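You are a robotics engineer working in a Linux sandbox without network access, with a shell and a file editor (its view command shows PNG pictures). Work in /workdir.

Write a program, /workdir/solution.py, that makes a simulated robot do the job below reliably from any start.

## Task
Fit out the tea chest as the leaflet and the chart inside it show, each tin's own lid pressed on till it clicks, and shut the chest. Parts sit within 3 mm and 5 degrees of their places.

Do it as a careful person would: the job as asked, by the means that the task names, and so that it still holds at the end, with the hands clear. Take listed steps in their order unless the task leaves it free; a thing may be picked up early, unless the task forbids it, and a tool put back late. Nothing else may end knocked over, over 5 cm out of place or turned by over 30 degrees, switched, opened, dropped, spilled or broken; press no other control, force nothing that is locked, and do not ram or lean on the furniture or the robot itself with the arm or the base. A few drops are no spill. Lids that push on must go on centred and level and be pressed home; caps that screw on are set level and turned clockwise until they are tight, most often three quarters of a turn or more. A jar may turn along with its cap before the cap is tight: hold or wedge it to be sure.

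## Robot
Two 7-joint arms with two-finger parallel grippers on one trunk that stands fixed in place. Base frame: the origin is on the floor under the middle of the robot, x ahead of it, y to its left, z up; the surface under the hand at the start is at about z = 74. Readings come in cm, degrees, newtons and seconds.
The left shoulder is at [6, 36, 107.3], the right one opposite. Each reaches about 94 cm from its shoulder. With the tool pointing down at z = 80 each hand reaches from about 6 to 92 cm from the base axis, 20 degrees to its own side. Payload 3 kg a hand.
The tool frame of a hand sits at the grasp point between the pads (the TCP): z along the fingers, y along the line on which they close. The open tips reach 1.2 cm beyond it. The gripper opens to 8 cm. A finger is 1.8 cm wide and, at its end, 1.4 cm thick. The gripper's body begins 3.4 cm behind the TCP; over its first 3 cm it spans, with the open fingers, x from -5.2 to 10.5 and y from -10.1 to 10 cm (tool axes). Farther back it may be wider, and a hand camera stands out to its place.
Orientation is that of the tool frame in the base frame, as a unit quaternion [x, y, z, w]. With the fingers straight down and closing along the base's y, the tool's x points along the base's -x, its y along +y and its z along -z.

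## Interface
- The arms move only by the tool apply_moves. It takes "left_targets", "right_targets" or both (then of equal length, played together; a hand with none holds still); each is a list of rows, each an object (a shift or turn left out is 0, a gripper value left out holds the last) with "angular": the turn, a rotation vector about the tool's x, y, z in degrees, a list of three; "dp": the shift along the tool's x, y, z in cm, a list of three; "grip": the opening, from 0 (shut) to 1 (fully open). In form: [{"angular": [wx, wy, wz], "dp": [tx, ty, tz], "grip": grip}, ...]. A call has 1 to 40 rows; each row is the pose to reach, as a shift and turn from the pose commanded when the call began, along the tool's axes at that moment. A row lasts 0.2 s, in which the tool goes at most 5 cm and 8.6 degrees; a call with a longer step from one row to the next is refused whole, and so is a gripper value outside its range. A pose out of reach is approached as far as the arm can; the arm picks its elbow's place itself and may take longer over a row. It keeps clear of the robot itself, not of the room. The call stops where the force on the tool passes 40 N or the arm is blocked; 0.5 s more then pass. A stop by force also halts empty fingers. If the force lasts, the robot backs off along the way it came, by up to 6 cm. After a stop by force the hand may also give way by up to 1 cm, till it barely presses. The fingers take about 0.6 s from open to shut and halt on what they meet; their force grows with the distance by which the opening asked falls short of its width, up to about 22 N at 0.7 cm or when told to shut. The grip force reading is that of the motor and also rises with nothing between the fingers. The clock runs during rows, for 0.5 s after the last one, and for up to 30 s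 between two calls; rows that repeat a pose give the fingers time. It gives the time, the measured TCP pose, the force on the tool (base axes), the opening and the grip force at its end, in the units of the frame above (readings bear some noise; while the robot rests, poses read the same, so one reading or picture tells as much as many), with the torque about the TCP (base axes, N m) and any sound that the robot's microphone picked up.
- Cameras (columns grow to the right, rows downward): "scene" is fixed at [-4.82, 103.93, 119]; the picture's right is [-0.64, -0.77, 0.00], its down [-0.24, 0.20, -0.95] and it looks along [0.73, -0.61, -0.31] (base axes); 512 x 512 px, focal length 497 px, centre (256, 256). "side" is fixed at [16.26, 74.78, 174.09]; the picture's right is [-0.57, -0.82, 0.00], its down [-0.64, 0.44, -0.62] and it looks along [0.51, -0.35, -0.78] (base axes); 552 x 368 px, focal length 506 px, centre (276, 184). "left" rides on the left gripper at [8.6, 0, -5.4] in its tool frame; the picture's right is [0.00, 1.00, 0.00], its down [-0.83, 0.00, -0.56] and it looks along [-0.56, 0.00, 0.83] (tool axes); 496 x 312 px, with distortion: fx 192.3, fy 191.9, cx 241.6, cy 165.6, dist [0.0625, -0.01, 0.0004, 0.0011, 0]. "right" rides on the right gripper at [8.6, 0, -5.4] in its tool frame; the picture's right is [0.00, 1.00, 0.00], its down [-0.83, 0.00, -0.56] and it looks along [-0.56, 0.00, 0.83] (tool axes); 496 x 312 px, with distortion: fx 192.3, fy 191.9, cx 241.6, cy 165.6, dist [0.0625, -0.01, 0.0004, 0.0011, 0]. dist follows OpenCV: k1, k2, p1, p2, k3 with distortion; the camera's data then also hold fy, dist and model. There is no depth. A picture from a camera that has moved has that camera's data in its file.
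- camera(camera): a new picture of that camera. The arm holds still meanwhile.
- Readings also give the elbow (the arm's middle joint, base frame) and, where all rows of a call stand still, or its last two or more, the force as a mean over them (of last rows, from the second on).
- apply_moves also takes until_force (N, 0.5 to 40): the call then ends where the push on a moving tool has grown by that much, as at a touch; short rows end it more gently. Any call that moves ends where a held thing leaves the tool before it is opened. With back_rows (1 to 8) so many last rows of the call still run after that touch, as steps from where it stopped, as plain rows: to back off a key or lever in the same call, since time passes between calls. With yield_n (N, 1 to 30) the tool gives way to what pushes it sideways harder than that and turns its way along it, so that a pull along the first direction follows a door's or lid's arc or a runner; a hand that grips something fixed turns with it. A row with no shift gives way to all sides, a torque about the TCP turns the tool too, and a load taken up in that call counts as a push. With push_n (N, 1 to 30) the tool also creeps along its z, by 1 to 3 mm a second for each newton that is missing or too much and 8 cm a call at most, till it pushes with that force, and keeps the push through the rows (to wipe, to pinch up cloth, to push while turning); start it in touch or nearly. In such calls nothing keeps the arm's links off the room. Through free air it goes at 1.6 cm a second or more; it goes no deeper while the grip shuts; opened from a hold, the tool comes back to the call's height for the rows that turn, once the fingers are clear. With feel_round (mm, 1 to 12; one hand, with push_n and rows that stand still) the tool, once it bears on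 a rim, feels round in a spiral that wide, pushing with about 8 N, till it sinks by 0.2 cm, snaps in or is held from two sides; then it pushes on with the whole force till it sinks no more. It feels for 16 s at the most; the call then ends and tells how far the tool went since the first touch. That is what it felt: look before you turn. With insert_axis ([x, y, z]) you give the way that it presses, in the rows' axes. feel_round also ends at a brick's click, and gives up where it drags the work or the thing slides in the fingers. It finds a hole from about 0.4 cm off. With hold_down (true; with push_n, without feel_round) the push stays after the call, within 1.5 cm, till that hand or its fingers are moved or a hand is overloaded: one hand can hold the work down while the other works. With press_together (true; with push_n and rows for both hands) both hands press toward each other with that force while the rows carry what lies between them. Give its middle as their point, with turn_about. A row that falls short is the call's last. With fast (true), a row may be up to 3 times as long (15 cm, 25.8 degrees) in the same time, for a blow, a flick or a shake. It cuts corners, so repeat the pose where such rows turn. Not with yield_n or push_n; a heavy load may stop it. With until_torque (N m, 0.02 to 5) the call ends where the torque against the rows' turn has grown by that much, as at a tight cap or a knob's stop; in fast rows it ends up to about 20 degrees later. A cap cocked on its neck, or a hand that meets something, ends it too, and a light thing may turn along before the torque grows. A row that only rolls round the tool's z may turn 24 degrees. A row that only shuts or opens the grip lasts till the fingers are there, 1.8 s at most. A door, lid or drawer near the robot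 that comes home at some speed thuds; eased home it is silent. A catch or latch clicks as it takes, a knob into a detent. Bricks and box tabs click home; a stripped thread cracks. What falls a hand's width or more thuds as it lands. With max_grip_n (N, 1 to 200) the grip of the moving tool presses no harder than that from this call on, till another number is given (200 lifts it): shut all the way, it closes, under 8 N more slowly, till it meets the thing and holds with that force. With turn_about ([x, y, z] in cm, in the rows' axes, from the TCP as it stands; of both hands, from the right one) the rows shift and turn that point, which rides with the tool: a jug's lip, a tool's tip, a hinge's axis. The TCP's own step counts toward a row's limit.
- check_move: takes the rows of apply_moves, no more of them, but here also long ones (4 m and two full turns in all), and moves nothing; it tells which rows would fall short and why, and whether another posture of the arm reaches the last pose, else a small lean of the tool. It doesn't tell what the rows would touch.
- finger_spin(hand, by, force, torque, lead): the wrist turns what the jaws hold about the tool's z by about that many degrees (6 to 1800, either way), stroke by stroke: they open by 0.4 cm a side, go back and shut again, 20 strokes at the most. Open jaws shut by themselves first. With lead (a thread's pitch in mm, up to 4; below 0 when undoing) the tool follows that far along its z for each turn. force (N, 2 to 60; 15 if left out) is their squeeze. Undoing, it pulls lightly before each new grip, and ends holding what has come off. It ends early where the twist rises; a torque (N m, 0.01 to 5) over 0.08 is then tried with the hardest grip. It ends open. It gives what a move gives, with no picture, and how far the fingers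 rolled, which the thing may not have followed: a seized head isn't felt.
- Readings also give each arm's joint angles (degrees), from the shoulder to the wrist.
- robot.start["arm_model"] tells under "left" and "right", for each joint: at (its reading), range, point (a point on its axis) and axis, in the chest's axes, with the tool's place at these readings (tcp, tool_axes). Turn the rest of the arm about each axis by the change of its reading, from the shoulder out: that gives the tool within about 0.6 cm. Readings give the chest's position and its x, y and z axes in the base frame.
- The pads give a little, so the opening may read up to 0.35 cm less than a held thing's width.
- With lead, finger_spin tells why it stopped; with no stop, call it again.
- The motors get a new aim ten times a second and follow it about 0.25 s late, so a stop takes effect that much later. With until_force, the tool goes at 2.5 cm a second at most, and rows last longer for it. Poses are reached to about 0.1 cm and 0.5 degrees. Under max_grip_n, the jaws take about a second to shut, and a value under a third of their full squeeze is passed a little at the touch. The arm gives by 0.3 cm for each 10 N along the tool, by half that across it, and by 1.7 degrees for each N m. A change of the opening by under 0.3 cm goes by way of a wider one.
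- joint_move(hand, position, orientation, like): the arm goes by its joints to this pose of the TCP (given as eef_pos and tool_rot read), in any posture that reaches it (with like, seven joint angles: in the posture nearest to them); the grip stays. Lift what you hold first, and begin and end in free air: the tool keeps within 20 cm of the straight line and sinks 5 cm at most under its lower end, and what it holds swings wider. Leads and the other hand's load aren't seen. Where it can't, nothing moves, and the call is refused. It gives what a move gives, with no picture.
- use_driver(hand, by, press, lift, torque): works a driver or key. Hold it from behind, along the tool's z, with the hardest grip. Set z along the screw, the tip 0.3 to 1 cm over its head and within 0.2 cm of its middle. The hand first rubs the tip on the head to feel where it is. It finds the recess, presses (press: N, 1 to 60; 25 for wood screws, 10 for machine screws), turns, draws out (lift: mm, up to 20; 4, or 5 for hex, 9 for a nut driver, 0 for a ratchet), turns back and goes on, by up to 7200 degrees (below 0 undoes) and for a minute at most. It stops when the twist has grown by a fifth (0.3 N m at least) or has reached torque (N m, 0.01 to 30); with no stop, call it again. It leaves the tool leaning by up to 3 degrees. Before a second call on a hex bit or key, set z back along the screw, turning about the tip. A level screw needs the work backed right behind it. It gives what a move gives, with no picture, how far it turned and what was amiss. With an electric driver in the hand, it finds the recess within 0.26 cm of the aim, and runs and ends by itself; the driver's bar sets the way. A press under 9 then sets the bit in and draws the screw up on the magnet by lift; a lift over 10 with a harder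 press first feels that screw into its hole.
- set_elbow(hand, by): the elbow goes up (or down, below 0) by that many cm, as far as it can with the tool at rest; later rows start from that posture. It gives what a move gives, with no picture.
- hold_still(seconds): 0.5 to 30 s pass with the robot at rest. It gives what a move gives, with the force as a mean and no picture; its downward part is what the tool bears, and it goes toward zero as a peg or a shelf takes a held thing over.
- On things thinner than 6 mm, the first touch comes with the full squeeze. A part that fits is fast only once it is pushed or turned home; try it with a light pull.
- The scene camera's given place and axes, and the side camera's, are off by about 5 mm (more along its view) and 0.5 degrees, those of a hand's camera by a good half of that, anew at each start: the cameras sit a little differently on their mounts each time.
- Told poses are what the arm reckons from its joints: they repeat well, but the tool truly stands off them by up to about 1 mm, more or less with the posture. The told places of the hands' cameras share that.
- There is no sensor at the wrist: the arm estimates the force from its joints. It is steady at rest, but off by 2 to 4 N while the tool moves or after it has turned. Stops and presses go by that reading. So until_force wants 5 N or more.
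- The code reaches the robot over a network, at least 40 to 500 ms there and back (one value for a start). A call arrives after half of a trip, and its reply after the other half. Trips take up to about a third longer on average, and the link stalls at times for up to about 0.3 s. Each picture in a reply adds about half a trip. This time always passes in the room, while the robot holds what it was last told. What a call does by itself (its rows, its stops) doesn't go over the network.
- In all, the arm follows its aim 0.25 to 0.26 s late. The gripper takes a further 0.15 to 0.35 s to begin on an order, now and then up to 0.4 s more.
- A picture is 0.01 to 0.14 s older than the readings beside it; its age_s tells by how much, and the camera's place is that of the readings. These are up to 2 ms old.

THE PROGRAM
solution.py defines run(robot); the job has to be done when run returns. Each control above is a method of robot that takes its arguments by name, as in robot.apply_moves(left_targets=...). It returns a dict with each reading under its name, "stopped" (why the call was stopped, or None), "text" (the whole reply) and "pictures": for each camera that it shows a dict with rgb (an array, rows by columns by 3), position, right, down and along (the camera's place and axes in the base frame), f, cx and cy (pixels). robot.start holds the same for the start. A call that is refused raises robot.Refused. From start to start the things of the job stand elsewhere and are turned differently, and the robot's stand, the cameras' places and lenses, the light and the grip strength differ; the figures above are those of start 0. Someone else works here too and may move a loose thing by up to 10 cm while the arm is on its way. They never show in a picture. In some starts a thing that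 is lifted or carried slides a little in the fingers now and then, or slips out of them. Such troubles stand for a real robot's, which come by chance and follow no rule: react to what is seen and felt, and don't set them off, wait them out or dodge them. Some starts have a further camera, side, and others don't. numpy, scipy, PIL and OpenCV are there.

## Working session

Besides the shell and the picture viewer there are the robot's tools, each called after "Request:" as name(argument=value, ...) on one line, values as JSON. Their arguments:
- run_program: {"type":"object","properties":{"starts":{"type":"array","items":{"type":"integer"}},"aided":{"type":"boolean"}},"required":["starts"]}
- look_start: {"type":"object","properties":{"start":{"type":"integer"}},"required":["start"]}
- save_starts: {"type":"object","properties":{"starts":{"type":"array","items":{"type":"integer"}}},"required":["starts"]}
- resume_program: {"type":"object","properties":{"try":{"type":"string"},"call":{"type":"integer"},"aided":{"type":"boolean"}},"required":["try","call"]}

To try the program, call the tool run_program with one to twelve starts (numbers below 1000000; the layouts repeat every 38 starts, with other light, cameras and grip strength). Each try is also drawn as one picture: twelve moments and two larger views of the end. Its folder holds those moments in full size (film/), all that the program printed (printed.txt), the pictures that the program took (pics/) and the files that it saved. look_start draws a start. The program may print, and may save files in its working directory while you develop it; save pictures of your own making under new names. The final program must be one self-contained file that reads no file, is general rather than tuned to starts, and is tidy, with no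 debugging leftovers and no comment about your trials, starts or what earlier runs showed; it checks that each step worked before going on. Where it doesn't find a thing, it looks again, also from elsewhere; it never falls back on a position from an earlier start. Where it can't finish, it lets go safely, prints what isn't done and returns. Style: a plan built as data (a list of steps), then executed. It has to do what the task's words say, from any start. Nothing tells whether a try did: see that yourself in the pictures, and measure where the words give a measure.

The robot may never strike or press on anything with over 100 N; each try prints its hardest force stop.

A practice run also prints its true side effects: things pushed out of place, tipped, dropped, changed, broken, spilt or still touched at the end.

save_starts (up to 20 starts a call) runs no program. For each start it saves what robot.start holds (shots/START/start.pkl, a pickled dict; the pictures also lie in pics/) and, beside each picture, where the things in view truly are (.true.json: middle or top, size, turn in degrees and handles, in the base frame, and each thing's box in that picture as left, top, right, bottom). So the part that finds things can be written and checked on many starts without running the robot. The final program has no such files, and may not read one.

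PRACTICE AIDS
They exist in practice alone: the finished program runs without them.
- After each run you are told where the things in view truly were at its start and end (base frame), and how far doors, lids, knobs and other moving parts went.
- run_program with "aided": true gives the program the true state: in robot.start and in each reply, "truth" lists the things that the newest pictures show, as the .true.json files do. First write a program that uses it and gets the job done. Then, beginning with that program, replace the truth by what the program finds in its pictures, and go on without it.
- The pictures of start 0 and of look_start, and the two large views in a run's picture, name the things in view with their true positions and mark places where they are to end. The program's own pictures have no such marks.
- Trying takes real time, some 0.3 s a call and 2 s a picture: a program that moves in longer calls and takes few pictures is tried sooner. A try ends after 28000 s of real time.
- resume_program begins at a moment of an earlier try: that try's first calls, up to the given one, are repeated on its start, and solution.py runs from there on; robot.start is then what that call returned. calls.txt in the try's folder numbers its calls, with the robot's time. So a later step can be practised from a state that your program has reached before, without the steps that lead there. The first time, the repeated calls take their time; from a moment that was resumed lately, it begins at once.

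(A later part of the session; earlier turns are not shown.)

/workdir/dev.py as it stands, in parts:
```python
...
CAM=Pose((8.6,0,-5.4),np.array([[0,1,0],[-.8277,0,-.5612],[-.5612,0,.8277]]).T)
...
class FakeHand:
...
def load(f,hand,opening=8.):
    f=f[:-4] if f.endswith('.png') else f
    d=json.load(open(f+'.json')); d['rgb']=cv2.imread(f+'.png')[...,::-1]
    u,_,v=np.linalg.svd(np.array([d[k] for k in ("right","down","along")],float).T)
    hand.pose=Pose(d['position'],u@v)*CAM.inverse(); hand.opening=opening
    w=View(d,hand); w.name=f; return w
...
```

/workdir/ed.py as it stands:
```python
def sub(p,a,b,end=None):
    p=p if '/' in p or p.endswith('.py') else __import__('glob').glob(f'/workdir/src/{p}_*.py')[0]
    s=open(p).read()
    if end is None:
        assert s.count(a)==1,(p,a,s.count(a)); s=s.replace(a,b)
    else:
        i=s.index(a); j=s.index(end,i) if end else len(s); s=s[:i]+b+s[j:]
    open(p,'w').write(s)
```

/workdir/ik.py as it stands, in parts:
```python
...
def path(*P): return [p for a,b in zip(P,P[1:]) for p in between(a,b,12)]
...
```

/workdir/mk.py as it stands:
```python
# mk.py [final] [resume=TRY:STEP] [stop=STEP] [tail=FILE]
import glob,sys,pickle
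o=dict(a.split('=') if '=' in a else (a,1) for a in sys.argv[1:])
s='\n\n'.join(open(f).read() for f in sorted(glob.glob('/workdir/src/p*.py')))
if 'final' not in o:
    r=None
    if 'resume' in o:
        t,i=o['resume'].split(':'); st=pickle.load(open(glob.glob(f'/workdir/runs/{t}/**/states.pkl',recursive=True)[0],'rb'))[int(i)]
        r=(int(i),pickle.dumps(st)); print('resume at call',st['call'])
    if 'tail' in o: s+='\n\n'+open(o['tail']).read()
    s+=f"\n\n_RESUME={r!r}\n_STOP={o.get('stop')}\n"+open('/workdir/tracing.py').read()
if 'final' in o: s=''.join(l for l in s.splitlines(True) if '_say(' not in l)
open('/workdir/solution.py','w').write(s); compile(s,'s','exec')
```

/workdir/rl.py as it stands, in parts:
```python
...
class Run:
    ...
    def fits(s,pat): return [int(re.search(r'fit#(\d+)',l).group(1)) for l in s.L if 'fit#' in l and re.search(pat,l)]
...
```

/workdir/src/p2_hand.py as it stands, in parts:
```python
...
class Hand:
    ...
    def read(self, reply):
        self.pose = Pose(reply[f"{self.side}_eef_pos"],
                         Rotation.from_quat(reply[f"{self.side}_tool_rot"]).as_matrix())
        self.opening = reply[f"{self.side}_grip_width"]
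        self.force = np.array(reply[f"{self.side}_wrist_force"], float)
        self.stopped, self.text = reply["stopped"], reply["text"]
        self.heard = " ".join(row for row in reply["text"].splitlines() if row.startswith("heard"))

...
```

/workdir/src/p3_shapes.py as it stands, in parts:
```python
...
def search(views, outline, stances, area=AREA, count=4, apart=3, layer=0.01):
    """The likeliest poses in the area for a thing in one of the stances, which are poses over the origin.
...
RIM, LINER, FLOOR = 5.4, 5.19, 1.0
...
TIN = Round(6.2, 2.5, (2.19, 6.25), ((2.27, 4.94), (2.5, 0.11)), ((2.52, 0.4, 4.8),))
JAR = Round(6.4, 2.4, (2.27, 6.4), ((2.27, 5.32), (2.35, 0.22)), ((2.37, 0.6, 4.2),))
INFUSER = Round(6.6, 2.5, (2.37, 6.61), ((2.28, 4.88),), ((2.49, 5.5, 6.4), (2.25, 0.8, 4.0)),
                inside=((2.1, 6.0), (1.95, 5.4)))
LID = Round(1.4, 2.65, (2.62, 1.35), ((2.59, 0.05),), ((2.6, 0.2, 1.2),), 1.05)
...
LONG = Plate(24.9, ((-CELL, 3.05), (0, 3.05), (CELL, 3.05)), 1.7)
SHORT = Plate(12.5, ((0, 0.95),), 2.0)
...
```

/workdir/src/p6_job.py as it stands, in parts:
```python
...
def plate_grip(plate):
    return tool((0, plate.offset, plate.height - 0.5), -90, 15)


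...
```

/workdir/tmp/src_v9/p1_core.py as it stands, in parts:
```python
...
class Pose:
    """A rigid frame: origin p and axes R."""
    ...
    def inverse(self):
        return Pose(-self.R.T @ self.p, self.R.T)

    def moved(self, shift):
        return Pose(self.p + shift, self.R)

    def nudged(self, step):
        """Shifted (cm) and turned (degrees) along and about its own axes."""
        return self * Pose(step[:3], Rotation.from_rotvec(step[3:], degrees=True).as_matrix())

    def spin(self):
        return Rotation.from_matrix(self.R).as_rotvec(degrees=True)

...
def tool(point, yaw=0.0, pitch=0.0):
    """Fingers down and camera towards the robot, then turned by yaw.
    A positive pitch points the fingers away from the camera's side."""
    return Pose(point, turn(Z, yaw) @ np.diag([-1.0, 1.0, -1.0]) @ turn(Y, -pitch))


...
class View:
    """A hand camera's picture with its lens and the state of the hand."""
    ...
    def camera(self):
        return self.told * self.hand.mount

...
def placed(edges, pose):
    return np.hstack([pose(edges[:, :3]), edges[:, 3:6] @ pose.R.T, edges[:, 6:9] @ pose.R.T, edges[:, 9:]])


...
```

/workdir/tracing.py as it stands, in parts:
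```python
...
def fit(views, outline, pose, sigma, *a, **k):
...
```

Request:
run_program(starts=[16,14,20,21])

```text
start 16: the program crashed; ended at 4 s after 3 calls; force stops 0; side effects: none; picture: runs/033_start16/film.png
truly, at the start (base frame, cm): tea chest middle [69.6, 27.7, 76.7], turned -89.0 degrees; long divider middle [88.0, -2.6, 76.9], turned -83.0 degrees; short divider middle [82.2, 4.2, 76.9], turned -83.0 degrees; short divider middle [83.9, -10.7, 76.9], turned -83.0 degrees; short divider middle [78.1, -3.8, 76.9], turned -83.0 degrees; green tea tin middle [73.0, 49.4, 78.0], turned -104.0 degrees; red tea tin middle [64.0, 66.6, 78.0], turned -90.0 degrees; yellow tea tin middle [82.0, 58.0, 78.0], turned -76.0 degrees; blue tea tin middle [64.0, 49.4, 78.0], turned -104.0 degrees; white tea tin middle [73.0, 66.6, 78.0], turned -90.0 degrees; purple tea tin middle [64.0, 58.0, 78.0], turned -76.0 degrees; tea infuser middle [82.0, 66.6, 78.2], turned 180.0 degrees; small honey jar middle [73.0, 58.0, 78.1], turned -90.0 degrees; green tin lid middle [71.4, -4.6, 75.6], turned -173.0 degrees; red tin lid middle [63.9, -14.7, 75.6], turned -173.0 degrees; yellow tin lid middle [61.8, 3.5, 75.6], turned -173.0 degrees
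truly, at the end (base frame, cm): tea chest middle [69.6, 27.7, 76.7], turned -89.0 degrees; long divider middle [88.0, -2.6, 76.9], turned -83.0 degrees; short divider middle [82.2, 4.2, 76.9], turned -83.0 degrees; short divider middle [83.9, -10.7, 76.9], turned -83.0 degrees; short divider middle [78.1, -3.8, 76.9], turned -83.0 degrees; green tea tin middle [73.0, 49.4, 78.0], turned -104.0 degrees; red tea tin middle [64.0, 66.6, 78.0], turned -90.0 degrees; yellow tea tin middle [82.0, 58.0, 78.0], turned -76.0 degrees; blue tea tin middle [64.0, 49.4, 78.0], turned -104.0 degrees; white tea tin middle [73.0, 66.6, 78.0], turned -90.0 degrees; purple tea tin middle [64.0, 58.0, 78.0], turned -76.0 degrees; tea infuser middle [82.0, 66.6, 78.2], turned 180.0 degrees; small honey jar middle [73.0, 58.0, 78.1], turned -90.0 degrees; green tin lid middle [71.4, -4.6, 75.6], turned -173.0 degrees; red tin lid middle [63.9, -14.7, 75.6], turned -173.0 degrees; yellow tin lid middle [61.8, 3.5, 75.6], turned -173.0 degrees
Traceback (most recent call last):
  File "solution.py", line 1911, in run
    if not carry_out(job, *entry):
           ~~~~~~~~~^^^^^^^^^^^^^
  File "solution.py", line 1898, in carry_out
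    step(job, *arguments)
    ~~~~^^^^^^^^^^^^^^^^^
  File "solution.py", line 1971, in _w
    try: return step(job, *a)
                ~~~~^^^^^^^^^
  File "solution.py", line 1247, in look_round
    views = self.find_chest()
  File "solution.py", line 1066, in find_chest
    views.append(self.left.look())
                 ~~~~~~~~~~~~~~^^
  File "solution.py", line 1940, in _l
    _n[0] += 1; v = _look(self); v.number = _n[0]; _say(f"{_n[0]:3d} {self.side[0]} look {_who()}"); return v
                    ~~~~~^^^^^^
  File "solution.py", line 386, in look
    self.read(reply)
    ~~~~~~~~~^^^^^^^
  File "solution.py", line 329, in read
    self.pose = Pose(reply[f"{self.side}_eef_pos"],
                     ~~~~~^^^^^^^^^^^^^^^^^^^^^^^^
KeyError: 'left_eef_pos'

start 14: the program crashed; ended at 6 s after 3 calls; force stops 0; side effects: none; picture: runs/033_start14/film.png
truly, at the start (base frame, cm): tea chest middle [75.3, 30.1, 76.7], turned -91.0 degrees; long divider middle [87.6, -6.3, 76.9], turned -99.0 degrees; short divider middle [83.8, 1.9, 76.9], turned -99.0 degrees; short divider middle [81.6, -12.9, 76.9], turned -99.0 degrees; short divider middle [77.8, -4.8, 76.9], turned -99.0 degrees; green tea tin middle [73.2, 51.2, 78.0], turned -102.0 degrees; red tea tin middle [63.6, 68.0, 78.0], turned -88.0 degrees; yellow tea tin middle [81.9, 60.1, 78.0], turned -74.0 degrees; blue tea tin middle [64.2, 50.8, 78.0], turned -102.0 degrees; white tea tin middle [72.6, 68.3, 78.0], turned -88.0 degrees; purple tea tin middle [63.9, 59.4, 78.0], turned -74.0 degrees; tea infuser middle [81.6, 68.7, 78.2], turned -178.0 degrees; small honey jar middle [72.9, 59.7, 78.1], turned -88.0 degrees; green tin lid middle [71.1, -3.8, 75.6], turned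 171.0 degrees; red tin lid middle [61.3, -11.6, 75.6], turned 171.0 degrees; yellow tin lid middle [64.0, 6.6, 75.6], turned 171.0 degrees
truly, at the end (base frame, cm): tea chest middle [75.3, 30.1, 76.7], turned -91.0 degrees; long divider middle [87.6, -6.3, 76.9], turned -99.0 degrees; short divider middle [83.8, 1.9, 76.9], turned -99.0 degrees; short divider middle [81.6, -12.9, 76.9], turned -99.0 degrees; short divider middle [77.8, -4.8, 76.9], turned -99.0 degrees; green tea tin middle [73.2, 51.2, 78.0], turned -102.0 degrees; red tea tin middle [63.6, 68.0, 78.0], turned -88.0 degrees; yellow tea tin middle [81.9, 60.1, 78.0], turned -74.0 degrees; blue tea tin middle [64.2, 50.8, 78.0], turned -102.0 degrees; white tea tin middle [72.6, 68.3, 78.0], turned -88.0 degrees; purple tea tin middle [63.9, 59.4, 78.0], turned -74.0 degrees; tea infuser middle [81.6, 68.7, 78.2], turned -178.0 degrees; small honey jar middle [72.9, 59.7, 78.1], turned -88.0 degrees; green tin lid middle [71.1, -3.8, 75.6], turned 171.0 degrees; red tin lid middle [61.3, -11.6, 75.6], turned 171.0 degrees; yellow tin lid middle [64.0, 6.6, 75.6], turned 171.0 degrees
Traceback (most recent call last):
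  File "solution.py", line 1911, in run
    if not carry_out(job, *entry):
           ~~~~~~~~~^^^^^^^^^^^^^
  File "solution.py", line 1898, in carry_out
    step(job, *arguments)
    ~~~~^^^^^^^^^^^^^^^^^
  File "solution.py", line 1971, in _w
    try: return step(job, *a)
                ~~~~^^^^^^^^^
  File "solution.py", line 1247, in look_round
    views = self.find_chest()
  File "solution.py", line 1066, in find_chest
    views.append(self.left.look())
                 ~~~~~~~~~~~~~~^^
  File "solution.py", line 1940, in _l
    _n[0] += 1; v = _look(self); v.number = _n[0]; _say(f"{_n[0]:3d} {self.side[0]} look {_who()}"); return v
                    ~~~~~^^^^^^
  File "solution.py", line 386, in look
    self.read(reply)
    ~~~~~~~~~^^^^^^^
  File "solution.py", line 329, in read
    self.pose = Pose(reply[f"{self.side}_eef_pos"],
                     ~~~~~^^^^^^^^^^^^^^^^^^^^^^^^
KeyError: 'left_eef_pos'

start 20: the program crashed; ended at 4 s after 3 calls; force stops 0; side effects: none; picture: runs/033_start20/film.png
truly, at the start (base frame, cm): tea chest middle [74.7, 30.2, 76.7], turned -85.0 degrees; long divider middle [87.5, -4.5, 76.9], turned -90.0 degrees; short divider middle [82.5, 3.0, 76.9], turned -90.0 degrees; short divider middle [82.5, -12.0, 76.9], turned -90.0 degrees; short divider middle [77.5, -4.5, 76.9], turned -90.0 degrees; green tea tin middle [73.3, 50.7, 78.0], turned -102.0 degrees; red tea tin middle [63.6, 67.5, 78.0], turned -88.0 degrees; yellow tea tin middle [82.0, 59.6, 78.0], turned -74.0 degrees; blue tea tin middle [64.3, 50.3, 78.0], turned -102.0 degrees; white tea tin middle [72.6, 67.8, 78.0], turned -88.0 degrees; purple tea tin middle [64.0, 58.9, 78.0], turned -74.0 degrees; tea infuser middle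 [81.6, 68.2, 78.2], turned -178.0 degrees; small honey jar middle [73.0, 59.3, 78.1], turned -88.0 degrees; green tin lid middle [70.8, -4.5, 75.6], turned 180.0 degrees; red tin lid middle [62.2, -13.7, 75.6], turned 180.0 degrees; yellow tin lid middle [62.2, 4.7, 75.6], turned 180.0 degrees
truly, at the end (base frame, cm): tea chest middle [74.7, 30.2, 76.7], turned -85.0 degrees; long divider middle [87.5, -4.5, 76.9], turned -90.0 degrees; short divider middle [82.5, 3.0, 76.9], turned -90.0 degrees; short divider middle [82.5, -12.0, 76.9], turned -90.0 degrees; short divider middle [77.5, -4.5, 76.9], turned -90.0 degrees; green tea tin middle [73.3, 50.7, 78.0], turned -102.0 degrees; red tea tin middle [63.6, 67.5, 78.0], turned -88.0 degrees; yellow tea tin middle [82.0, 59.6, 78.0], turned -74.0 degrees; blue tea tin middle [64.3, 50.3, 78.0], turned -102.0 degrees; white tea tin middle [72.6, 67.8, 78.0], turned -88.0 degrees; purple tea tin middle [64.0, 58.9, 78.0], turned -74.0 degrees; tea infuser middle [81.6, 68.2, 78.2], turned -178.0 degrees; small honey jar middle [73.0, 59.3, 78.1], turned -88.0 degrees; green tin lid middle [70.8, -4.5, 75.6], turned 180.0 degrees; red tin lid middle [62.2, -13.7, 75.6], turned 180.0 degrees; yellow tin lid middle [62.2, 4.7, 75.6], turned 180.0 degrees
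Traceback (most recent call last):
  File "solution.py", line 1911, in run
    if not carry_out(job, *entry):
           ~~~~~~~~~^^^^^^^^^^^^^
  File "solution.py", line 1898, in carry_out
    step(job, *arguments)
    ~~~~^^^^^^^^^^^^^^^^^
  File "solution.py", line 1971, in _w
    try: return step(job, *a)
                ~~~~^^^^^^^^^
  File "solution.py", line 1247, in look_round
    views = self.find_chest()
  File "solution.py", line 1066, in find_chest
    views.append(self.left.look())
                 ~~~~~~~~~~~~~~^^
  File "solution.py", line 1940, in _l
    _n[0] += 1; v = _look(self); v.number = _n[0]; _say(f"{_n[0]:3d} {self.side[0]} look {_who()}"); return v
                    ~~~~~^^^^^^
  File "solution.py", line 386, in look
    self.read(reply)
    ~~~~~~~~~^^^^^^^
  File "solution.py", line 329, in read
    self.pose = Pose(reply[f"{self.side}_eef_pos"],
                     ~~~~~^^^^^^^^^^^^^^^^^^^^^^^^
KeyError: 'left_eef_pos'

start 21: the program crashed; ended at 3 s after 3 calls; force stops 0; side effects: none; picture: runs/033_start21/film.png
truly, at the start (base frame, cm): tea chest middle [75.2, 29.2, 76.7], turned -97.0 degrees; long divider middle [87.7, -6.2, 76.9], turned -94.0 degrees; short divider middle [83.3, 1.6, 76.9], turned -94.0 degrees; short divider middle [82.3, -13.4, 76.9], turned -94.0 degrees; short divider middle [77.8, -5.5, 76.9], turned -94.0 degrees; green tea tin middle [73.0, 49.4, 78.0], turned -104.0 degrees; red tea tin middle [64.0, 66.6, 78.0], turned -90.0 degrees; yellow tea tin middle [82.0, 58.0, 78.0], turned -76.0 degrees; blue tea tin middle [64.0, 49.4, 78.0], turned -104.0 degrees; white tea tin middle [73.0, 66.6, 78.0], turned -90.0 degrees; purple tea tin middle [64.0, 58.0, 78.0], turned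 -76.0 degrees; tea infuser middle [82.0, 66.6, 78.2], turned 180.0 degrees; small honey jar middle [73.0, 58.0, 78.1], turned -90.0 degrees; green tin lid middle [71.1, -5.1, 75.6], turned 176.0 degrees; red tin lid middle [61.9, -13.7, 75.6], turned 176.0 degrees; yellow tin lid middle [63.1, 4.6, 75.6], turned 176.0 degrees
truly, at the end (base frame, cm): tea chest middle [75.2, 29.2, 76.7], turned -97.0 degrees; long divider middle [87.7, -6.2, 76.9], turned -94.0 degrees; short divider middle [83.3, 1.6, 76.9], turned -94.0 degrees; short divider middle [82.3, -13.4, 76.9], turned -94.0 degrees; short divider middle [77.8, -5.5, 76.9], turned -94.0 degrees; green tea tin middle [73.0, 49.4, 78.0], turned -104.0 degrees; red tea tin middle [64.0, 66.6, 78.0], turned -90.0 degrees; yellow tea tin middle [82.0, 58.0, 78.0], turned -76.0 degrees; blue tea tin middle [64.0, 49.4, 78.0], turned -104.0 degrees; white tea tin middle [73.0, 66.6, 78.0], turned -90.0 degrees; purple tea tin middle [64.0, 58.0, 78.0], turned -76.0 degrees; tea infuser middle [82.0, 66.6, 78.2], turned 180.0 degrees; small honey jar middle [73.0, 58.0, 78.1], turned -90.0 degrees; green tin lid middle [71.1, -5.1, 75.6], turned 176.0 degrees; red tin lid middle [61.9, -13.7, 75.6], turned 176.0 degrees; yellow tin lid middle [63.1, 4.6, 75.6], turned 176.0 degrees
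Traceback (most recent call last):
  File "solution.py", line 1911, in run
    if not carry_out(job, *entry):
           ~~~~~~~~~^^^^^^^^^^^^^
  File "solution.py", line 1898, in carry_out
    step(job, *arguments)
    ~~~~^^^^^^^^^^^^^^^^^
  File "solution.py", line 1971, in _w
    try: return step(job, *a)
                ~~~~^^^^^^^^^
  File "solution.py", line 1247, in look_round
    views = self.find_chest()
  File "solution.py", line 1066, in find_chest
    views.append(self.left.look())
                 ~~~~~~~~~~~~~~^^
  File "solution.py", line 1940, in _l
    _n[0] += 1; v = _look(self); v.number = _n[0]; _say(f"{_n[0]:3d} {self.side[0]} look {_who()}"); return v
                    ~~~~~^^^^^^
  File "solution.py", line 386, in look
    self.read(reply)
    ~~~~~~~~~^^^^^^^
  File "solution.py", line 329, in read
    self.pose = Pose(reply[f"{self.side}_eef_pos"],
                     ~~~~~^^^^^^^^^^^^^^^^^^^^^^^^
KeyError: 'left_eef_pos'
```

```bash
cd /workdir && cat > t36.py <<'E'
from dev import *
import pickle,re,sys
def told(d):
    u,_,v=np.linalg.svd(np.array([d[k] for k in ("right","down","along")],float).T); return Pose(d['position'],u@v)
for n in range(38):
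    S=pickle.load(open(f'shots/{n}/start.pkl','rb')); o=[]
    for side in ('left','right'):
        T=Pose(S[f'{side}_eef_pos'],Rotation.from_quat(S[f'{side}_tool_rot']).as_matrix()); C=T.inverse()*told(S['pictures'][side]); d=CAM.inverse()*C
        o.append((C.p.round(2).tolist(),d.spin().round(2).tolist()))
    if n in (0,1,2,11,12,14,16) : print(n,list(S['pictures']),o)
    if n in (11,12,14,16,17,18):
        C=Pose(S['left_eef_pos'],Rotation.from_quat(S['left_tool_rot']).as_matrix()).inverse()*told(S['pictures']['left'])
        run=f'runs/032_start{n}'; L=open(run+'/log.txt').read().split('\n')
        fs=sorted(f for f in glob.glob(run+'/pics/*.png') if not os.path.basename(f).startswith('000'))
        nums=[int(l.split()[0]) for l in L if l.split()[2:3]==['look']]; name=dict(zip(nums,fs[-len(nums):])); D=[]
        for l in L:
            w=l.split()
            if len(w)>3 and w[1]=='l' and w[0].isdigit():
                if w[2]!='look': p=np.array(eval(re.search(r' p(\[[^\]]*\])',l).group(1)))
                else: q=(told(json.load(open(name[int(w[0])][:-4]+'.json')))*C.inverse()).p; D.append((np.linalg.norm(q-p),int(w[0]),np.round(q-p,2).tolist()))
        print('   creep',np.percentile([d[0] for d in D],[50,90,99]).round(2),[d[1:] for d in D if (n,d[1]) in ((14,295),(14,306),(16,266),(16,165),(12,127))])
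E
python t36.py
```

```text
0 ['scene', 'right', 'left', 'side'] [([8.7, -0.04, -5.44], [-0.15, -0.07, -0.01]), ([8.65, -0.02, -5.39], [-0.11, -0.06, 0.05])]
1 ['scene', 'right', 'left', 'side'] [([8.65, 0.12, -5.48], [-0.13, 0.1, -0.05]), ([8.64, 0.07, -5.4], [-0.17, -0.05, -0.0])]
2 ['scene', 'right', 'left', 'side'] [([8.64, 0.09, -5.46], [-0.06, -0.02, -0.02]), ([8.61, 0.03, -5.37], [-0.11, 0.08, -0.03])]
11 ['scene', 'right', 'left', 'side'] [([8.56, -0.1, -5.46], [-0.07, -0.0, -0.03]), ([8.59, -0.02, -5.38], [-0.08, -0.03, 0.02])]
   creep [0.1  0.17 0.25] []
12 ['scene', 'right', 'left', 'side'] [([8.67, -0.11, -5.43], [-0.05, -0.01, -0.04]), ([8.64, -0.06, -5.4], [0.02, 0.01, -0.1])]
   creep [0.11 0.18 0.24] [(127, [0.08, 0.02, 0.02])]
14 ['scene', 'right', 'left', 'side'] [([8.58, -0.1, -5.5], [-0.15, -0.05, 0.09]), ([8.58, -0.06, -5.42], [-0.13, -0.03, 0.11])]
   creep [0.1  0.17 0.22] [(295, [0.04, 0.07, 0.08]), (306, [-0.0, 0.02, -0.1])]
16 ['scene', 'right', 'left', 'side'] [([8.7, -0.06, -5.46], [-0.15, -0.02, -0.13]), ([8.65, -0.02, -5.38], [-0.1, -0.01, -0.14])]
   creep [0.08 0.15 0.19] [(165, [0.03, 0.02, 0.07]), (266, [0.0, -0.09, 0.06])]
   creep [0.09 0.14 0.22] []
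   creep [0.07 0.13 0.17] []
```

```bash
cd /workdir && cat > solution.py <<'E'
import numpy as np
from scipy.spatial.transform import Rotation
def run(robot):
    def T(r): return np.array(r['left_eef_pos']),Rotation.from_quat(r['left_tool_rot']).as_matrix()
    def C(r,c):
        p,R=T(r); d=c['pictures']['left']; return np.round(R.T@(np.array(d['position'])-p),2)
    r=robot.start
    for k,row in enumerate([{'dp':[0,0,-2]},{'dp':[4,0,0]},{'dp':[0,4,0]},{'angular':[0,0,8]},{'dp':[0,-4,-2]},{'dp':[0,0,-0.3]},{'dp':[3,0,-3]}]):
        r=robot.apply_moves(left_targets=[row]); c=robot.camera(camera='left'); h=robot.hold_still(seconds=0.5); c2=robot.camera(camera='left'); h2=robot.hold_still(seconds=1.5); c3=robot.camera(camera='left')
        if k==0: print(list(c), c['text'][:200])
        print(k,'move',r['left_eef_pos'],C(r,c),'| still',h['left_eef_pos'],C(h,c),C(h,c2),'| later',h2['left_eef_pos'],C(h2,c3),r['chest position'],h2['chest position'])
E
```

```text
(no output)
```

Request:
resume_program(try="032_start14", call=10)

```text
start 14: the program ran to its end; ended at 60 s after 42 calls; force stops 0; side effects: none; picture: runs/034_start14/film.png
truly, at the start (base frame, cm): tea chest middle [75.3, 30.1, 76.7], turned -91.0 degrees; long divider middle [87.6, -6.3, 76.9], turned -99.0 degrees; short divider middle [83.8, 1.9, 76.9], turned -99.0 degrees; short divider middle [81.6, -12.9, 76.9], turned -99.0 degrees; short divider middle [77.8, -4.8, 76.9], turned -99.0 degrees; green tea tin middle [73.2, 51.2, 78.0], turned -102.0 degrees; red tea tin middle [63.6, 68.0, 78.0], turned -88.0 degrees; yellow tea tin middle [81.9, 60.1, 78.0], turned -74.0 degrees; blue tea tin middle [64.2, 50.8, 78.0], turned -102.0 degrees; white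 tea tin middle [72.6, 68.3, 78.0], turned -88.0 degrees; purple tea tin middle [63.9, 59.4, 78.0], turned -74.0 degrees; tea infuser middle [81.6, 68.7, 78.2], turned -178.0 degrees; small honey jar middle [72.9, 59.7, 78.1], turned -88.0 degrees; green tin lid middle [71.1, -3.8, 75.6], turned 171.0 degrees; red tin lid middle [61.3, -11.6, 75.6], turned 171.0 degrees; yellow tin lid middle [64.0, 6.6, 75.6], turned 171.0 degrees
truly, at the end (base frame, cm): tea chest middle [75.3, 30.1, 76.7], turned -91.0 degrees; long divider middle [87.6, -6.3, 76.9], turned -99.0 degrees; short divider middle [83.8, 1.9, 76.9], turned -99.0 degrees; short divider middle [81.6, -12.9, 76.9], turned -99.0 degrees; short divider middle [77.8, -4.8, 76.9], turned -99.0 degrees; green tea tin middle [73.2, 51.2, 78.0], turned -102.0 degrees; red tea tin middle [63.6, 68.0, 78.0], turned -88.0 degrees; yellow tea tin middle [81.9, 60.1, 78.0], turned -74.0 degrees; blue tea tin middle [64.2, 50.8, 78.0], turned -102.0 degrees; white tea tin middle [72.6, 68.3, 78.0], turned -88.0 degrees; purple tea tin middle [63.9, 59.4, 78.0], turned -74.0 degrees; tea infuser middle [81.6, 68.7, 78.2], turned -178.0 degrees; small honey jar middle [72.9, 59.7, 78.1], turned -88.0 degrees; green tin lid middle [71.1, -3.8, 75.6], turned 171.0 degrees; red tin lid middle [61.3, -11.6, 75.6], turned 171.0 degrees; yellow tin lid middle [64.0, 6.6, 75.6], turned 171.0 degrees
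['stopped', 'text', 'taken', 'pictures'] taken
0 move [69.47, 26.04, 95.81] [ 8.65 -0.1  -5.48] | still [69.49, 26.03, 95.84] [ 8.65 -0.1  -5.46] [ 8.65 -0.1  -5.46] | later [69.49, 26.03, 95.84] [ 8.65 -0.1  -5.46] [0.03, 0.01, 107.3] [0.02, 0.01, 107.3]
1 move [66.6, 23.36, 95.87] [ 8.69 -0.12 -5.52] | still [66.6, 23.32, 95.89] [ 8.68 -0.11 -5.48] [ 8.66 -0.12 -5.48] | later [66.6, 23.32, 95.89] [ 8.66 -0.12 -5.48] [0.04, 0.04, 107.3] [0.02, 0.01, 107.3]
2 move [63.81, 26.18, 95.92] [ 8.58 -0.12 -5.49] | still [63.86, 26.23, 95.95] [ 8.66 -0.1  -5.45] [ 8.66 -0.12 -5.45] | later [63.86, 26.23, 95.95] [ 8.66 -0.12 -5.45] [0.04, -0.01, 107.3] [0.02, 0.01, 107.3]
3 move [63.86, 26.25, 95.96] [ 8.67 -0.15 -5.45] | still [63.86, 26.22, 95.96] [ 8.65 -0.11 -5.45] [ 8.66 -0.11 -5.45] | later [63.86, 26.22, 95.96] [ 8.66 -0.11 -5.45] [0.02, 0.01, 107.3] [0.02, 0.01, 107.3]
4 move [66.16, 22.97, 97.89] [ 8.68 -0.16 -5.53] | still [66.18, 22.93, 97.94] [ 8.66 -0.16 -5.48] [ 8.65 -0.14 -5.47] | later [66.18, 22.93, 97.94] [ 8.65 -0.14 -5.47] [0.02, 0.03, 107.3] [0.02, 0.01, 107.3]
5 move [66.17, 22.94, 98.18] [ 8.64 -0.15 -5.49] | still [66.17, 22.94, 98.2] [ 8.64 -0.15 -5.47] [ 8.64 -0.15 -5.47] | later [66.17, 22.94, 98.2] [ 8.64 -0.15 -5.47] [0.02, 0.01, 107.3] [0.02, 0.01, 107.3]
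6 move [63.73, 21.19, 101.23] [ 8.6  -0.12 -5.43] | still [63.75, 21.21, 101.15] [ 8.64 -0.12 -5.49] [ 8.64 -0.12 -5.47] | later [63.75, 21.21, 101.15] [ 8.64 -0.12 -5.47] [-0.0, -0.0, 107.3] [0.02, 0.01, 107.3]
```

```bash
cd /workdir && python - <<'E'
from ed import sub
sub('p2','''        reply = self.robot.camera(camera=self.side)
        self.read(reply)
        return View(reply["pictures"][self.side], self)
''','''        return View(self.robot.camera(camera=self.side)["pictures"][self.side], self)
''')
E
python mk.py; cat > t37.py <<'E'
from dev import *
import pickle,re,sys
S=(0.3, 0.05, 0.3, 0.7, 3, 0.7)
def cases(run):
    F=pickle.load(open(run+'/fits.pkl','rb')); L=open(run+'/log.txt').read().split('\n'); st=pickle.load(open(run+'/states.pkl','rb'))
    fs=sorted(f for f in glob.glob(run+'/pics/*.png') if not os.path.basename(f).startswith('000'))
    nums=[int(l.split()[0]) for l in L if l.split()[2:3]==['look']]; name=dict(zip(nums,fs[-len(nums):]))
    for i,l in enumerate(L):
        if l.startswith('==='): step=int(l.split()[2])
        if l.startswith('   grip'): g=[float(x) for x in l.split()[1:3]]
        m=re.search(r'fit#(\d+) check_load<(insert|press_on)',l)
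        if m:
            n,side,op,mo,E=F[int(m.group(1))][0]; v=load(name[n],FakeHand(mo),op)
            shape=LID if step>15 else {11:INFUSER,15:JAR}.get(step,TIN)
            depth=-.25 if shape is LID else min(shape.height+FLOOR-RIM-1.55,.6); yield step,shape,tool(Z*(shape.height-depth),*g).inverse(),v
rng=np.random.default_rng(0); A=[]
for run in sorted(sum((glob.glob(f'runs/{p}*') for p in sys.argv[1:]),[])):
    for step,shape,held,v in cases(run):
        def outline(eye): return placed(shape.outline(held.inverse()(eye)), held)
        def best_of(G,sp=(5,3,2)): return max((fit([v],outline,g,S,sp) for g in G),key=lambda f:f.count).pose
        R=[]
        for k in range(3):
            T=v.tool.moved(rng.normal(0,.08,3))
            rough=best_of(T.nudged((0,0,a,0,b,0)) for a in (0,.5) for b in (0,-4,4,-9,9))
            f1=fit([v],outline,rough,S,(2,1.5))
            near=best_of(rough.nudged((*s,0,0,0)) for s in .12*np.vstack([0*X,np.eye(3),-np.eye(3)]))
            f2=fit([v],outline,near,S,(2,1.5))
            R.append([[f.support,*(v.tool.inverse()*f.pose*held).p[:3],*(v.tool.inverse()*f.pose).spin()[:2]] for f in (f1,f2)])
        R=np.array(R); A.append((shape is LID,R[:,:,0].min(0),R[:,:,0].mean(0),R[:,:,1:].std(0)))
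        if R[:,:,0].min()<.55: print(run,step,R[:,:,0].T.round(2).tolist())
for lid in (0,1):
    B=[a for a in A if a[0]==lid]; print(lid,len(B),'min',np.min([a[1] for a in B],0).round(2),'mean',np.mean([a[2] for a in B],0).round(2)); print(np.sqrt(np.mean([a[3]**2 for a in B],0)).round(3))
E
time python t37.py 032_start12 032_start14 032_start16 032_start18
```

```text
runs/032_start12 17 [[0.51, 0.55, 0.84], [0.51, 0.89, 0.87]]
runs/032_start12 21 [[0.84, 0.84, 0.46], [0.84, 0.84, 0.41]]
runs/032_start14 17 [[0.82, 0.52, 0.74], [0.82, 0.77, 0.74]]
runs/032_start14 19 [[0.49, 0.57, 0.71], [0.57, 0.57, 0.82]]
runs/032_start16 8 [[0.44, 0.7, 0.7], [0.7, 0.69, 0.71]]
runs/032_start18 17 [[0.59, 0.82, 0.47], [0.81, 0.84, 0.55]]
runs/032_start18 18 [[0.77, 0.82, 0.49], [0.79, 0.82, 0.56]]
0 30 min [0.44 0.62] mean [0.75 0.78]
[[0.066 0.019 0.04  0.343 1.019]
 [0.035 0.015 0.025 0.248 0.915]]
1 19 min [0.46 0.41] mean [0.72 0.77]
[[0.131 0.058 0.081 0.137 2.181]
 [0.105 0.04  0.071 0.135 2.095]]
real	0m26.186s
user	0m25.582s
sys	0m0.247s
```

```bash
cd /workdir && python - <<'E'
s=open('t37.py').read()
a=s.index("            rough=best_of"); b=s.index("        R=np.array(R)")
s=s[:a]+'''            G=[T.nudged((0,0,a,0,b,0)) for a in (0,.5) for b in (0,-4,4,-9,9)]; fs=[]
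            for sp,S2,two in (((5,3,2),S,0),((8,5,3,2),S,0),((8,5,3,2),(0.3,0.12,0.3,.7,3,.7),0),((8,5,3,2),(0.3,0.12,0.3,.7,3,.7),1),((6,5,4,3,2),(0.3,0.12,0.3,.7,2,.7),0)):
                bo=lambda G: max((fit([v],outline,g,S2,sp) for g in G),key=lambda f:f.count).pose
                r=bo(G)
                if two: r=bo(r.nudged((*s,0,0,0)) for s in .12*np.vstack([0*X,np.eye(3),-np.eye(3)]))
                fs.append(fit([v],outline,r,S2,(2,1.5)))
            R.append([[f.support,*(v.tool.inverse()*f.pose*held).p[:3],*(v.tool.inverse()*f.pose).spin()[:2]] for f in fs])
'''+s[b:]
open('t38.py','w').write(s)
E
time python t38.py 032_start12 032_start14 032_start16 032_start18 032_start11
```

```text
runs/032_start11 9 [[0.74, 0.53, 0.77], [0.74, 0.69, 0.77], [0.78, 0.78, 0.78], [0.78, 0.78, 0.78], [0.78, 0.78, 0.78]]
runs/032_start11 16 [[0.5, 0.76, 0.72], [0.66, 0.79, 0.7], [0.79, 0.79, 0.79], [0.79, 0.79, 0.79], [0.79, 0.79, 0.76]]
runs/032_start11 17 [[0.76, 0.59, 0.44], [0.76, 0.69, 0.59], [0.76, 0.77, 0.69], [0.77, 0.77, 0.77], [0.76, 0.69, 0.72]]
runs/032_start12 17 [[0.72, 0.49, 0.89], [0.74, 0.69, 0.87], [0.89, 0.72, 0.89], [0.89, 0.89, 0.89], [0.89, 0.72, 0.87]]
runs/032_start12 18 [[0.79, 0.51, 0.55], [0.84, 0.59, 0.85], [0.84, 0.64, 0.84], [0.87, 0.84, 0.87], [0.84, 0.79, 0.84]]
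runs/032_start12 19 [[0.49, 0.79, 0.76], [0.49, 0.79, 0.76], [0.75, 0.76, 0.76], [0.78, 0.79, 0.79], [0.77, 0.76, 0.76]]
runs/032_start12 20 [[0.41, 0.3, 0.72], [0.68, 0.72, 0.71], [0.74, 0.72, 0.74], [0.71, 0.71, 0.74], [0.54, 0.48, 0.74]]
runs/032_start12 21 [[0.41, 0.41, 0.64], [0.57, 0.44, 0.59], [0.84, 0.78, 0.84], [0.84, 0.84, 0.82], [0.84, 0.84, 0.84]]
runs/032_start14 13 [[0.78, 0.85, 0.55], [0.84, 0.85, 0.77], [0.84, 0.84, 0.82], [0.84, 0.84, 0.84], [0.84, 0.84, 0.84]]
runs/032_start16 8 [[0.68, 0.71, 0.37], [0.67, 0.71, 0.42], [0.7, 0.72, 0.43], [0.71, 0.7, 0.64], [0.68, 0.71, 0.43]]
runs/032_start16 8 [[0.4, 0.63, 0.55], [0.54, 0.65, 0.55], [0.63, 0.71, 0.65], [0.7, 0.7, 0.7], [0.63, 0.68, 0.63]]
runs/032_start18 12 [[0.37, 0.61, 0.8], [0.65, 0.65, 0.8], [0.71, 0.81, 0.81], [0.75, 0.81, 0.8], [0.72, 0.81, 0.81]]
runs/032_start18 18 [[0.61, 0.56, 0.54], [0.56, 0.77, 0.79], [0.59, 0.77, 0.77], [0.61, 0.79, 0.82], [0.59, 0.77, 0.82]]
0 38 min [0.37 0.42 0.43 0.64 0.43] mean [0.75 0.77 0.79 0.8  0.79]
[[0.107 0.029 0.099 0.308 1.534]
 [0.025 0.016 0.016 0.351 0.646]
 [0.064 0.005 0.096 0.105 0.869]
 [0.047 0.011 0.086 0.103 0.909]
 [0.058 0.008 0.077 0.097 0.879]]
1 25 min [0.3  0.44 0.59 0.61 0.48] mean [0.7  0.74 0.8  0.81 0.79]
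[[0.067 0.046 0.092 0.155 1.852]
 [0.068 0.043 0.065 0.152 0.671]
 [0.046 0.017 0.06  0.057 0.691]
 [0.062 0.01  0.071 0.05  0.659]
 [0.04  0.019 0.09  0.051 1.319]]
real	2m30.766s
user	2m26.649s
sys	0m0.228s
```

```bash
cd /workdir && cat > t39.py <<'E'
from dev import *
import pickle,re,sys
def cases(run):
    F=pickle.load(open(run+'/fits.pkl','rb')); L=open(run+'/log.txt').read().split('\n')
    fs=sorted(f for f in glob.glob(run+'/pics/*.png') if not os.path.basename(f).startswith('000'))
    nums=[int(l.split()[0]) for l in L if l.split()[2:3]==['look']]; name=dict(zip(nums,fs[-len(nums):]))
    for i,l in enumerate(L):
        if l.startswith('==='): step=int(l.split()[2])
        m=re.search(r'fit#(\d+) check_load<watch',l)
        if m:
            vs=[load(name[n],FakeHand(mo),op) for n,side,op,mo,E in F[int(m.group(1))]]
            shape=LONG if step==3 else SHORT; yield step,shape,plate_grip(shape).inverse(),vs,L[i+1].strip()
rng=np.random.default_rng(0)
for run in sorted(sum((glob.glob(f'runs/{p}*') for p in sys.argv[1:]),[])):
    for step,shape,held,vs,l in cases(run):
        def outline(eye): return placed(shape.outline(held.inverse()(eye)), held)
        T=vs[0].tool; G=[T.nudged((0,0,a,0,b,0)) for a in (0,.5) for b in (0,-4,4,-9,9)]; o=[]
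        for sp,S2,two in (((5,3,2),(0.3,0.05,0.3,.7,3,.7),0),((8,5,3,2),(0.3,0.12,0.3,.7,3,.7),1)):
            bo=lambda G: max((fit(vs,outline,g,S2,sp) for g in G),key=lambda f:f.count).pose
            r=bo(G)
            if two: r=bo(r.nudged((*s,0,0,0)) for s in .12*np.vstack([0*X,np.eye(3),-np.eye(3)]))
            f=fit(vs,outline,r,S2,(2,1.5)); c=T.inverse()*f.pose; o.append(f"{c.p.round(2).tolist()} {c.spin().round(1).tolist()} {f.support:.2f}")
        print(run[9:],step,' | '.join(o))
E
time python t39.py 032_start12 032_start16 032_start14
```

```text
start12 3 [0.05, -0.04, -0.0] [-0.2, 0.3, 0.1] 0.94 | [0.05, -0.04, -0.0] [-0.2, 0.3, 0.1] 0.94
start12 3 [0.04, -0.04, 0.03] [-0.2, 0.2, 0.0] 0.89 | [0.04, -0.04, 0.03] [-0.2, 0.2, 0.0] 0.89
start12 4 [0.1, -0.03, 0.05] [-0.5, 0.1, -0.3] 0.89 | [0.1, -0.04, 0.07] [-0.7, 0.9, -0.1] 0.87
start12 4 [0.06, -0.04, 0.01] [-0.2, -0.1, 0.2] 0.73 | [0.05, -0.04, 0.01] [-0.4, -0.1, 0.2] 0.73
start12 5 [0.1, -0.03, 0.04] [-0.2, -0.9, -0.1] 0.80 | [0.19, -0.03, -0.01] [-0.1, -0.3, -0.1] 0.78
start12 5 [0.14, -0.05, -0.07] [0.1, -0.5, 0.0] 0.74 | [0.15, -0.04, -0.05] [0.1, 0.1, -0.0] 0.69
start12 6 [0.08, -0.04, 0.03] [-0.4, 0.1, -0.1] 0.90 | [0.08, -0.04, 0.03] [-0.5, 0.1, -0.1] 0.89
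start12 6 [0.13, -0.04, -0.01] [0.2, 2.7, -0.1] 0.81 | [0.12, -0.04, -0.02] [0.2, 2.9, -0.0] 0.84
start12 6 [0.11, -0.03, -0.04] [0.1, 3.3, -0.2] 0.87 | [0.12, -0.03, -0.04] [0.1, 3.3, -0.2] 0.86
start12 6 [0.1, -0.02, -0.05] [-0.3, -1.3, 0.5] 0.59 | [0.12, -0.03, -0.0] [-0.4, 3.4, 0.7] 0.58
start12 6 [0.05, -0.03, 0.01] [0.1, 2.6, -0.1] 0.85 | [0.06, -0.03, 0.01] [0.2, 2.7, -0.1] 0.85
start12 6 [0.08, -0.03, -0.03] [0.1, 4.5, -0.1] 0.75 | [0.08, -0.03, -0.03] [-0.0, 4.5, -0.0] 0.77
start12 6 [0.08, -0.01, -0.04] [-0.1, 4.7, -0.3] 0.88 | [0.1, -0.03, -0.05] [-0.0, 4.6, -0.1] 0.88
start12 6 [0.14, -0.03, -0.12] [-0.2, 1.7, 0.5] 0.57 | [0.14, -0.04, -0.12] [-0.3, 1.7, 0.5] 0.57
start14 3 [0.08, 0.03, -0.02] [-0.1, 0.2, 0.0] 0.89 | [0.08, 0.03, 0.01] [-0.2, 0.5, 0.0] 0.82
start14 3 [0.03, 0.01, -0.01] [-0.1, -0.2, 0.1] 0.87 | [0.04, 0.04, -0.0] [-0.3, -0.1, -0.0] 0.87
start14 4 [0.09, 0.03, 0.14] [-0.0, 1.1, -0.1] 0.85 | [0.1, 0.03, 0.14] [0.0, 1.1, -0.1] 0.85
start14 4 [0.14, 0.03, 0.03] [-0.1, 0.2, -0.0] 0.73 | [0.12, 0.05, 0.04] [-0.2, 0.3, -0.3] 0.72
start14 5 [0.04, 0.03, 0.06] [0.1, 1.8, -0.0] 0.77 | [0.03, 0.03, 0.05] [0.2, 1.7, -0.0] 0.77
start14 5 [0.21, 0.02, -0.04] [0.0, -1.6, 0.1] 0.65 | [0.08, 0.03, -0.03] [-0.2, 0.4, -0.0] 0.63
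start14 6 [0.0, 0.05, -0.06] [0.0, 0.2, -0.3] 0.84 | [0.0, 0.05, -0.06] [0.1, 0.2, -0.3] 0.84
start14 6 [-0.02, 0.02, -0.01] [-0.1, 1.2, 0.0] 0.67 | [-0.02, 0.02, 0.0] [-0.1, 1.3, 0.0] 0.67
start16 3 [0.1, -0.08, -0.03] [0.0, 0.4, 0.3] 0.78 | [0.08, -0.11, -0.02] [-0.4, 0.4, 0.3] 0.83
start16 3 [0.15, -0.05, -0.01] [0.3, 4.7, 0.3] 0.75 | [0.09, -0.11, -0.0] [0.0, 4.6, 0.1] 0.82
start16 3 [0.06, -0.03, -0.01] [0.2, 4.9, 0.4] 0.74 | [0.04, -0.1, -0.02] [-0.2, 5.0, 0.2] 0.77
start16 3 [0.07, -0.04, 0.03] [0.2, 4.8, 0.5] 0.73 | [0.01, -0.12, 0.03] [-0.1, 4.8, 0.2] 0.79
start16 4 [0.17, -0.1, 0.07] [0.1, 0.9, 0.1] 0.76 | [0.16, -0.12, 0.08] [-0.6, 0.9, 0.1] 0.76
start16 4 [0.24, -0.1, 0.02] [-0.0, -3.8, 0.3] 0.67 | [0.23, -0.11, 0.02] [-0.6, -3.8, 0.3] 0.68
start16 4 [0.17, -0.11, 0.08] [-0.5, -4.0, 0.3] 0.81 | [0.17, -0.12, 0.08] [-0.8, -4.0, 0.3] 0.82
start16 4 [0.17, -0.11, 0.06] [-0.3, -4.0, 0.5] 0.69 | [0.16, -0.11, 0.04] [-0.5, -3.8, 0.5] 0.68
start16 5 [0.08, -0.09, -0.01] [0.1, 0.3, 0.0] 0.74 | [0.06, -0.12, 0.04] [-0.2, 1.3, 0.3] 0.81
start16 5 [0.02, -0.11, -0.02] [0.0, 0.5, 0.2] 0.59 | [0.03, -0.11, -0.03] [-0.4, 0.5, 0.2] 0.63
start16 6 [0.1, -0.09, 0.03] [0.0, 0.3, -0.1] 0.79 | [0.1, -0.11, 0.03] [-0.8, 0.4, -0.0] 0.80
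start16 6 [0.1, -0.11, 0.01] [-0.1, 0.3, 0.1] 0.60 | [0.13, -0.12, 0.09] [-0.5, 1.2, 0.2] 0.58
real	0m25.065s
user	0m23.083s
sys	0m0.212s
```

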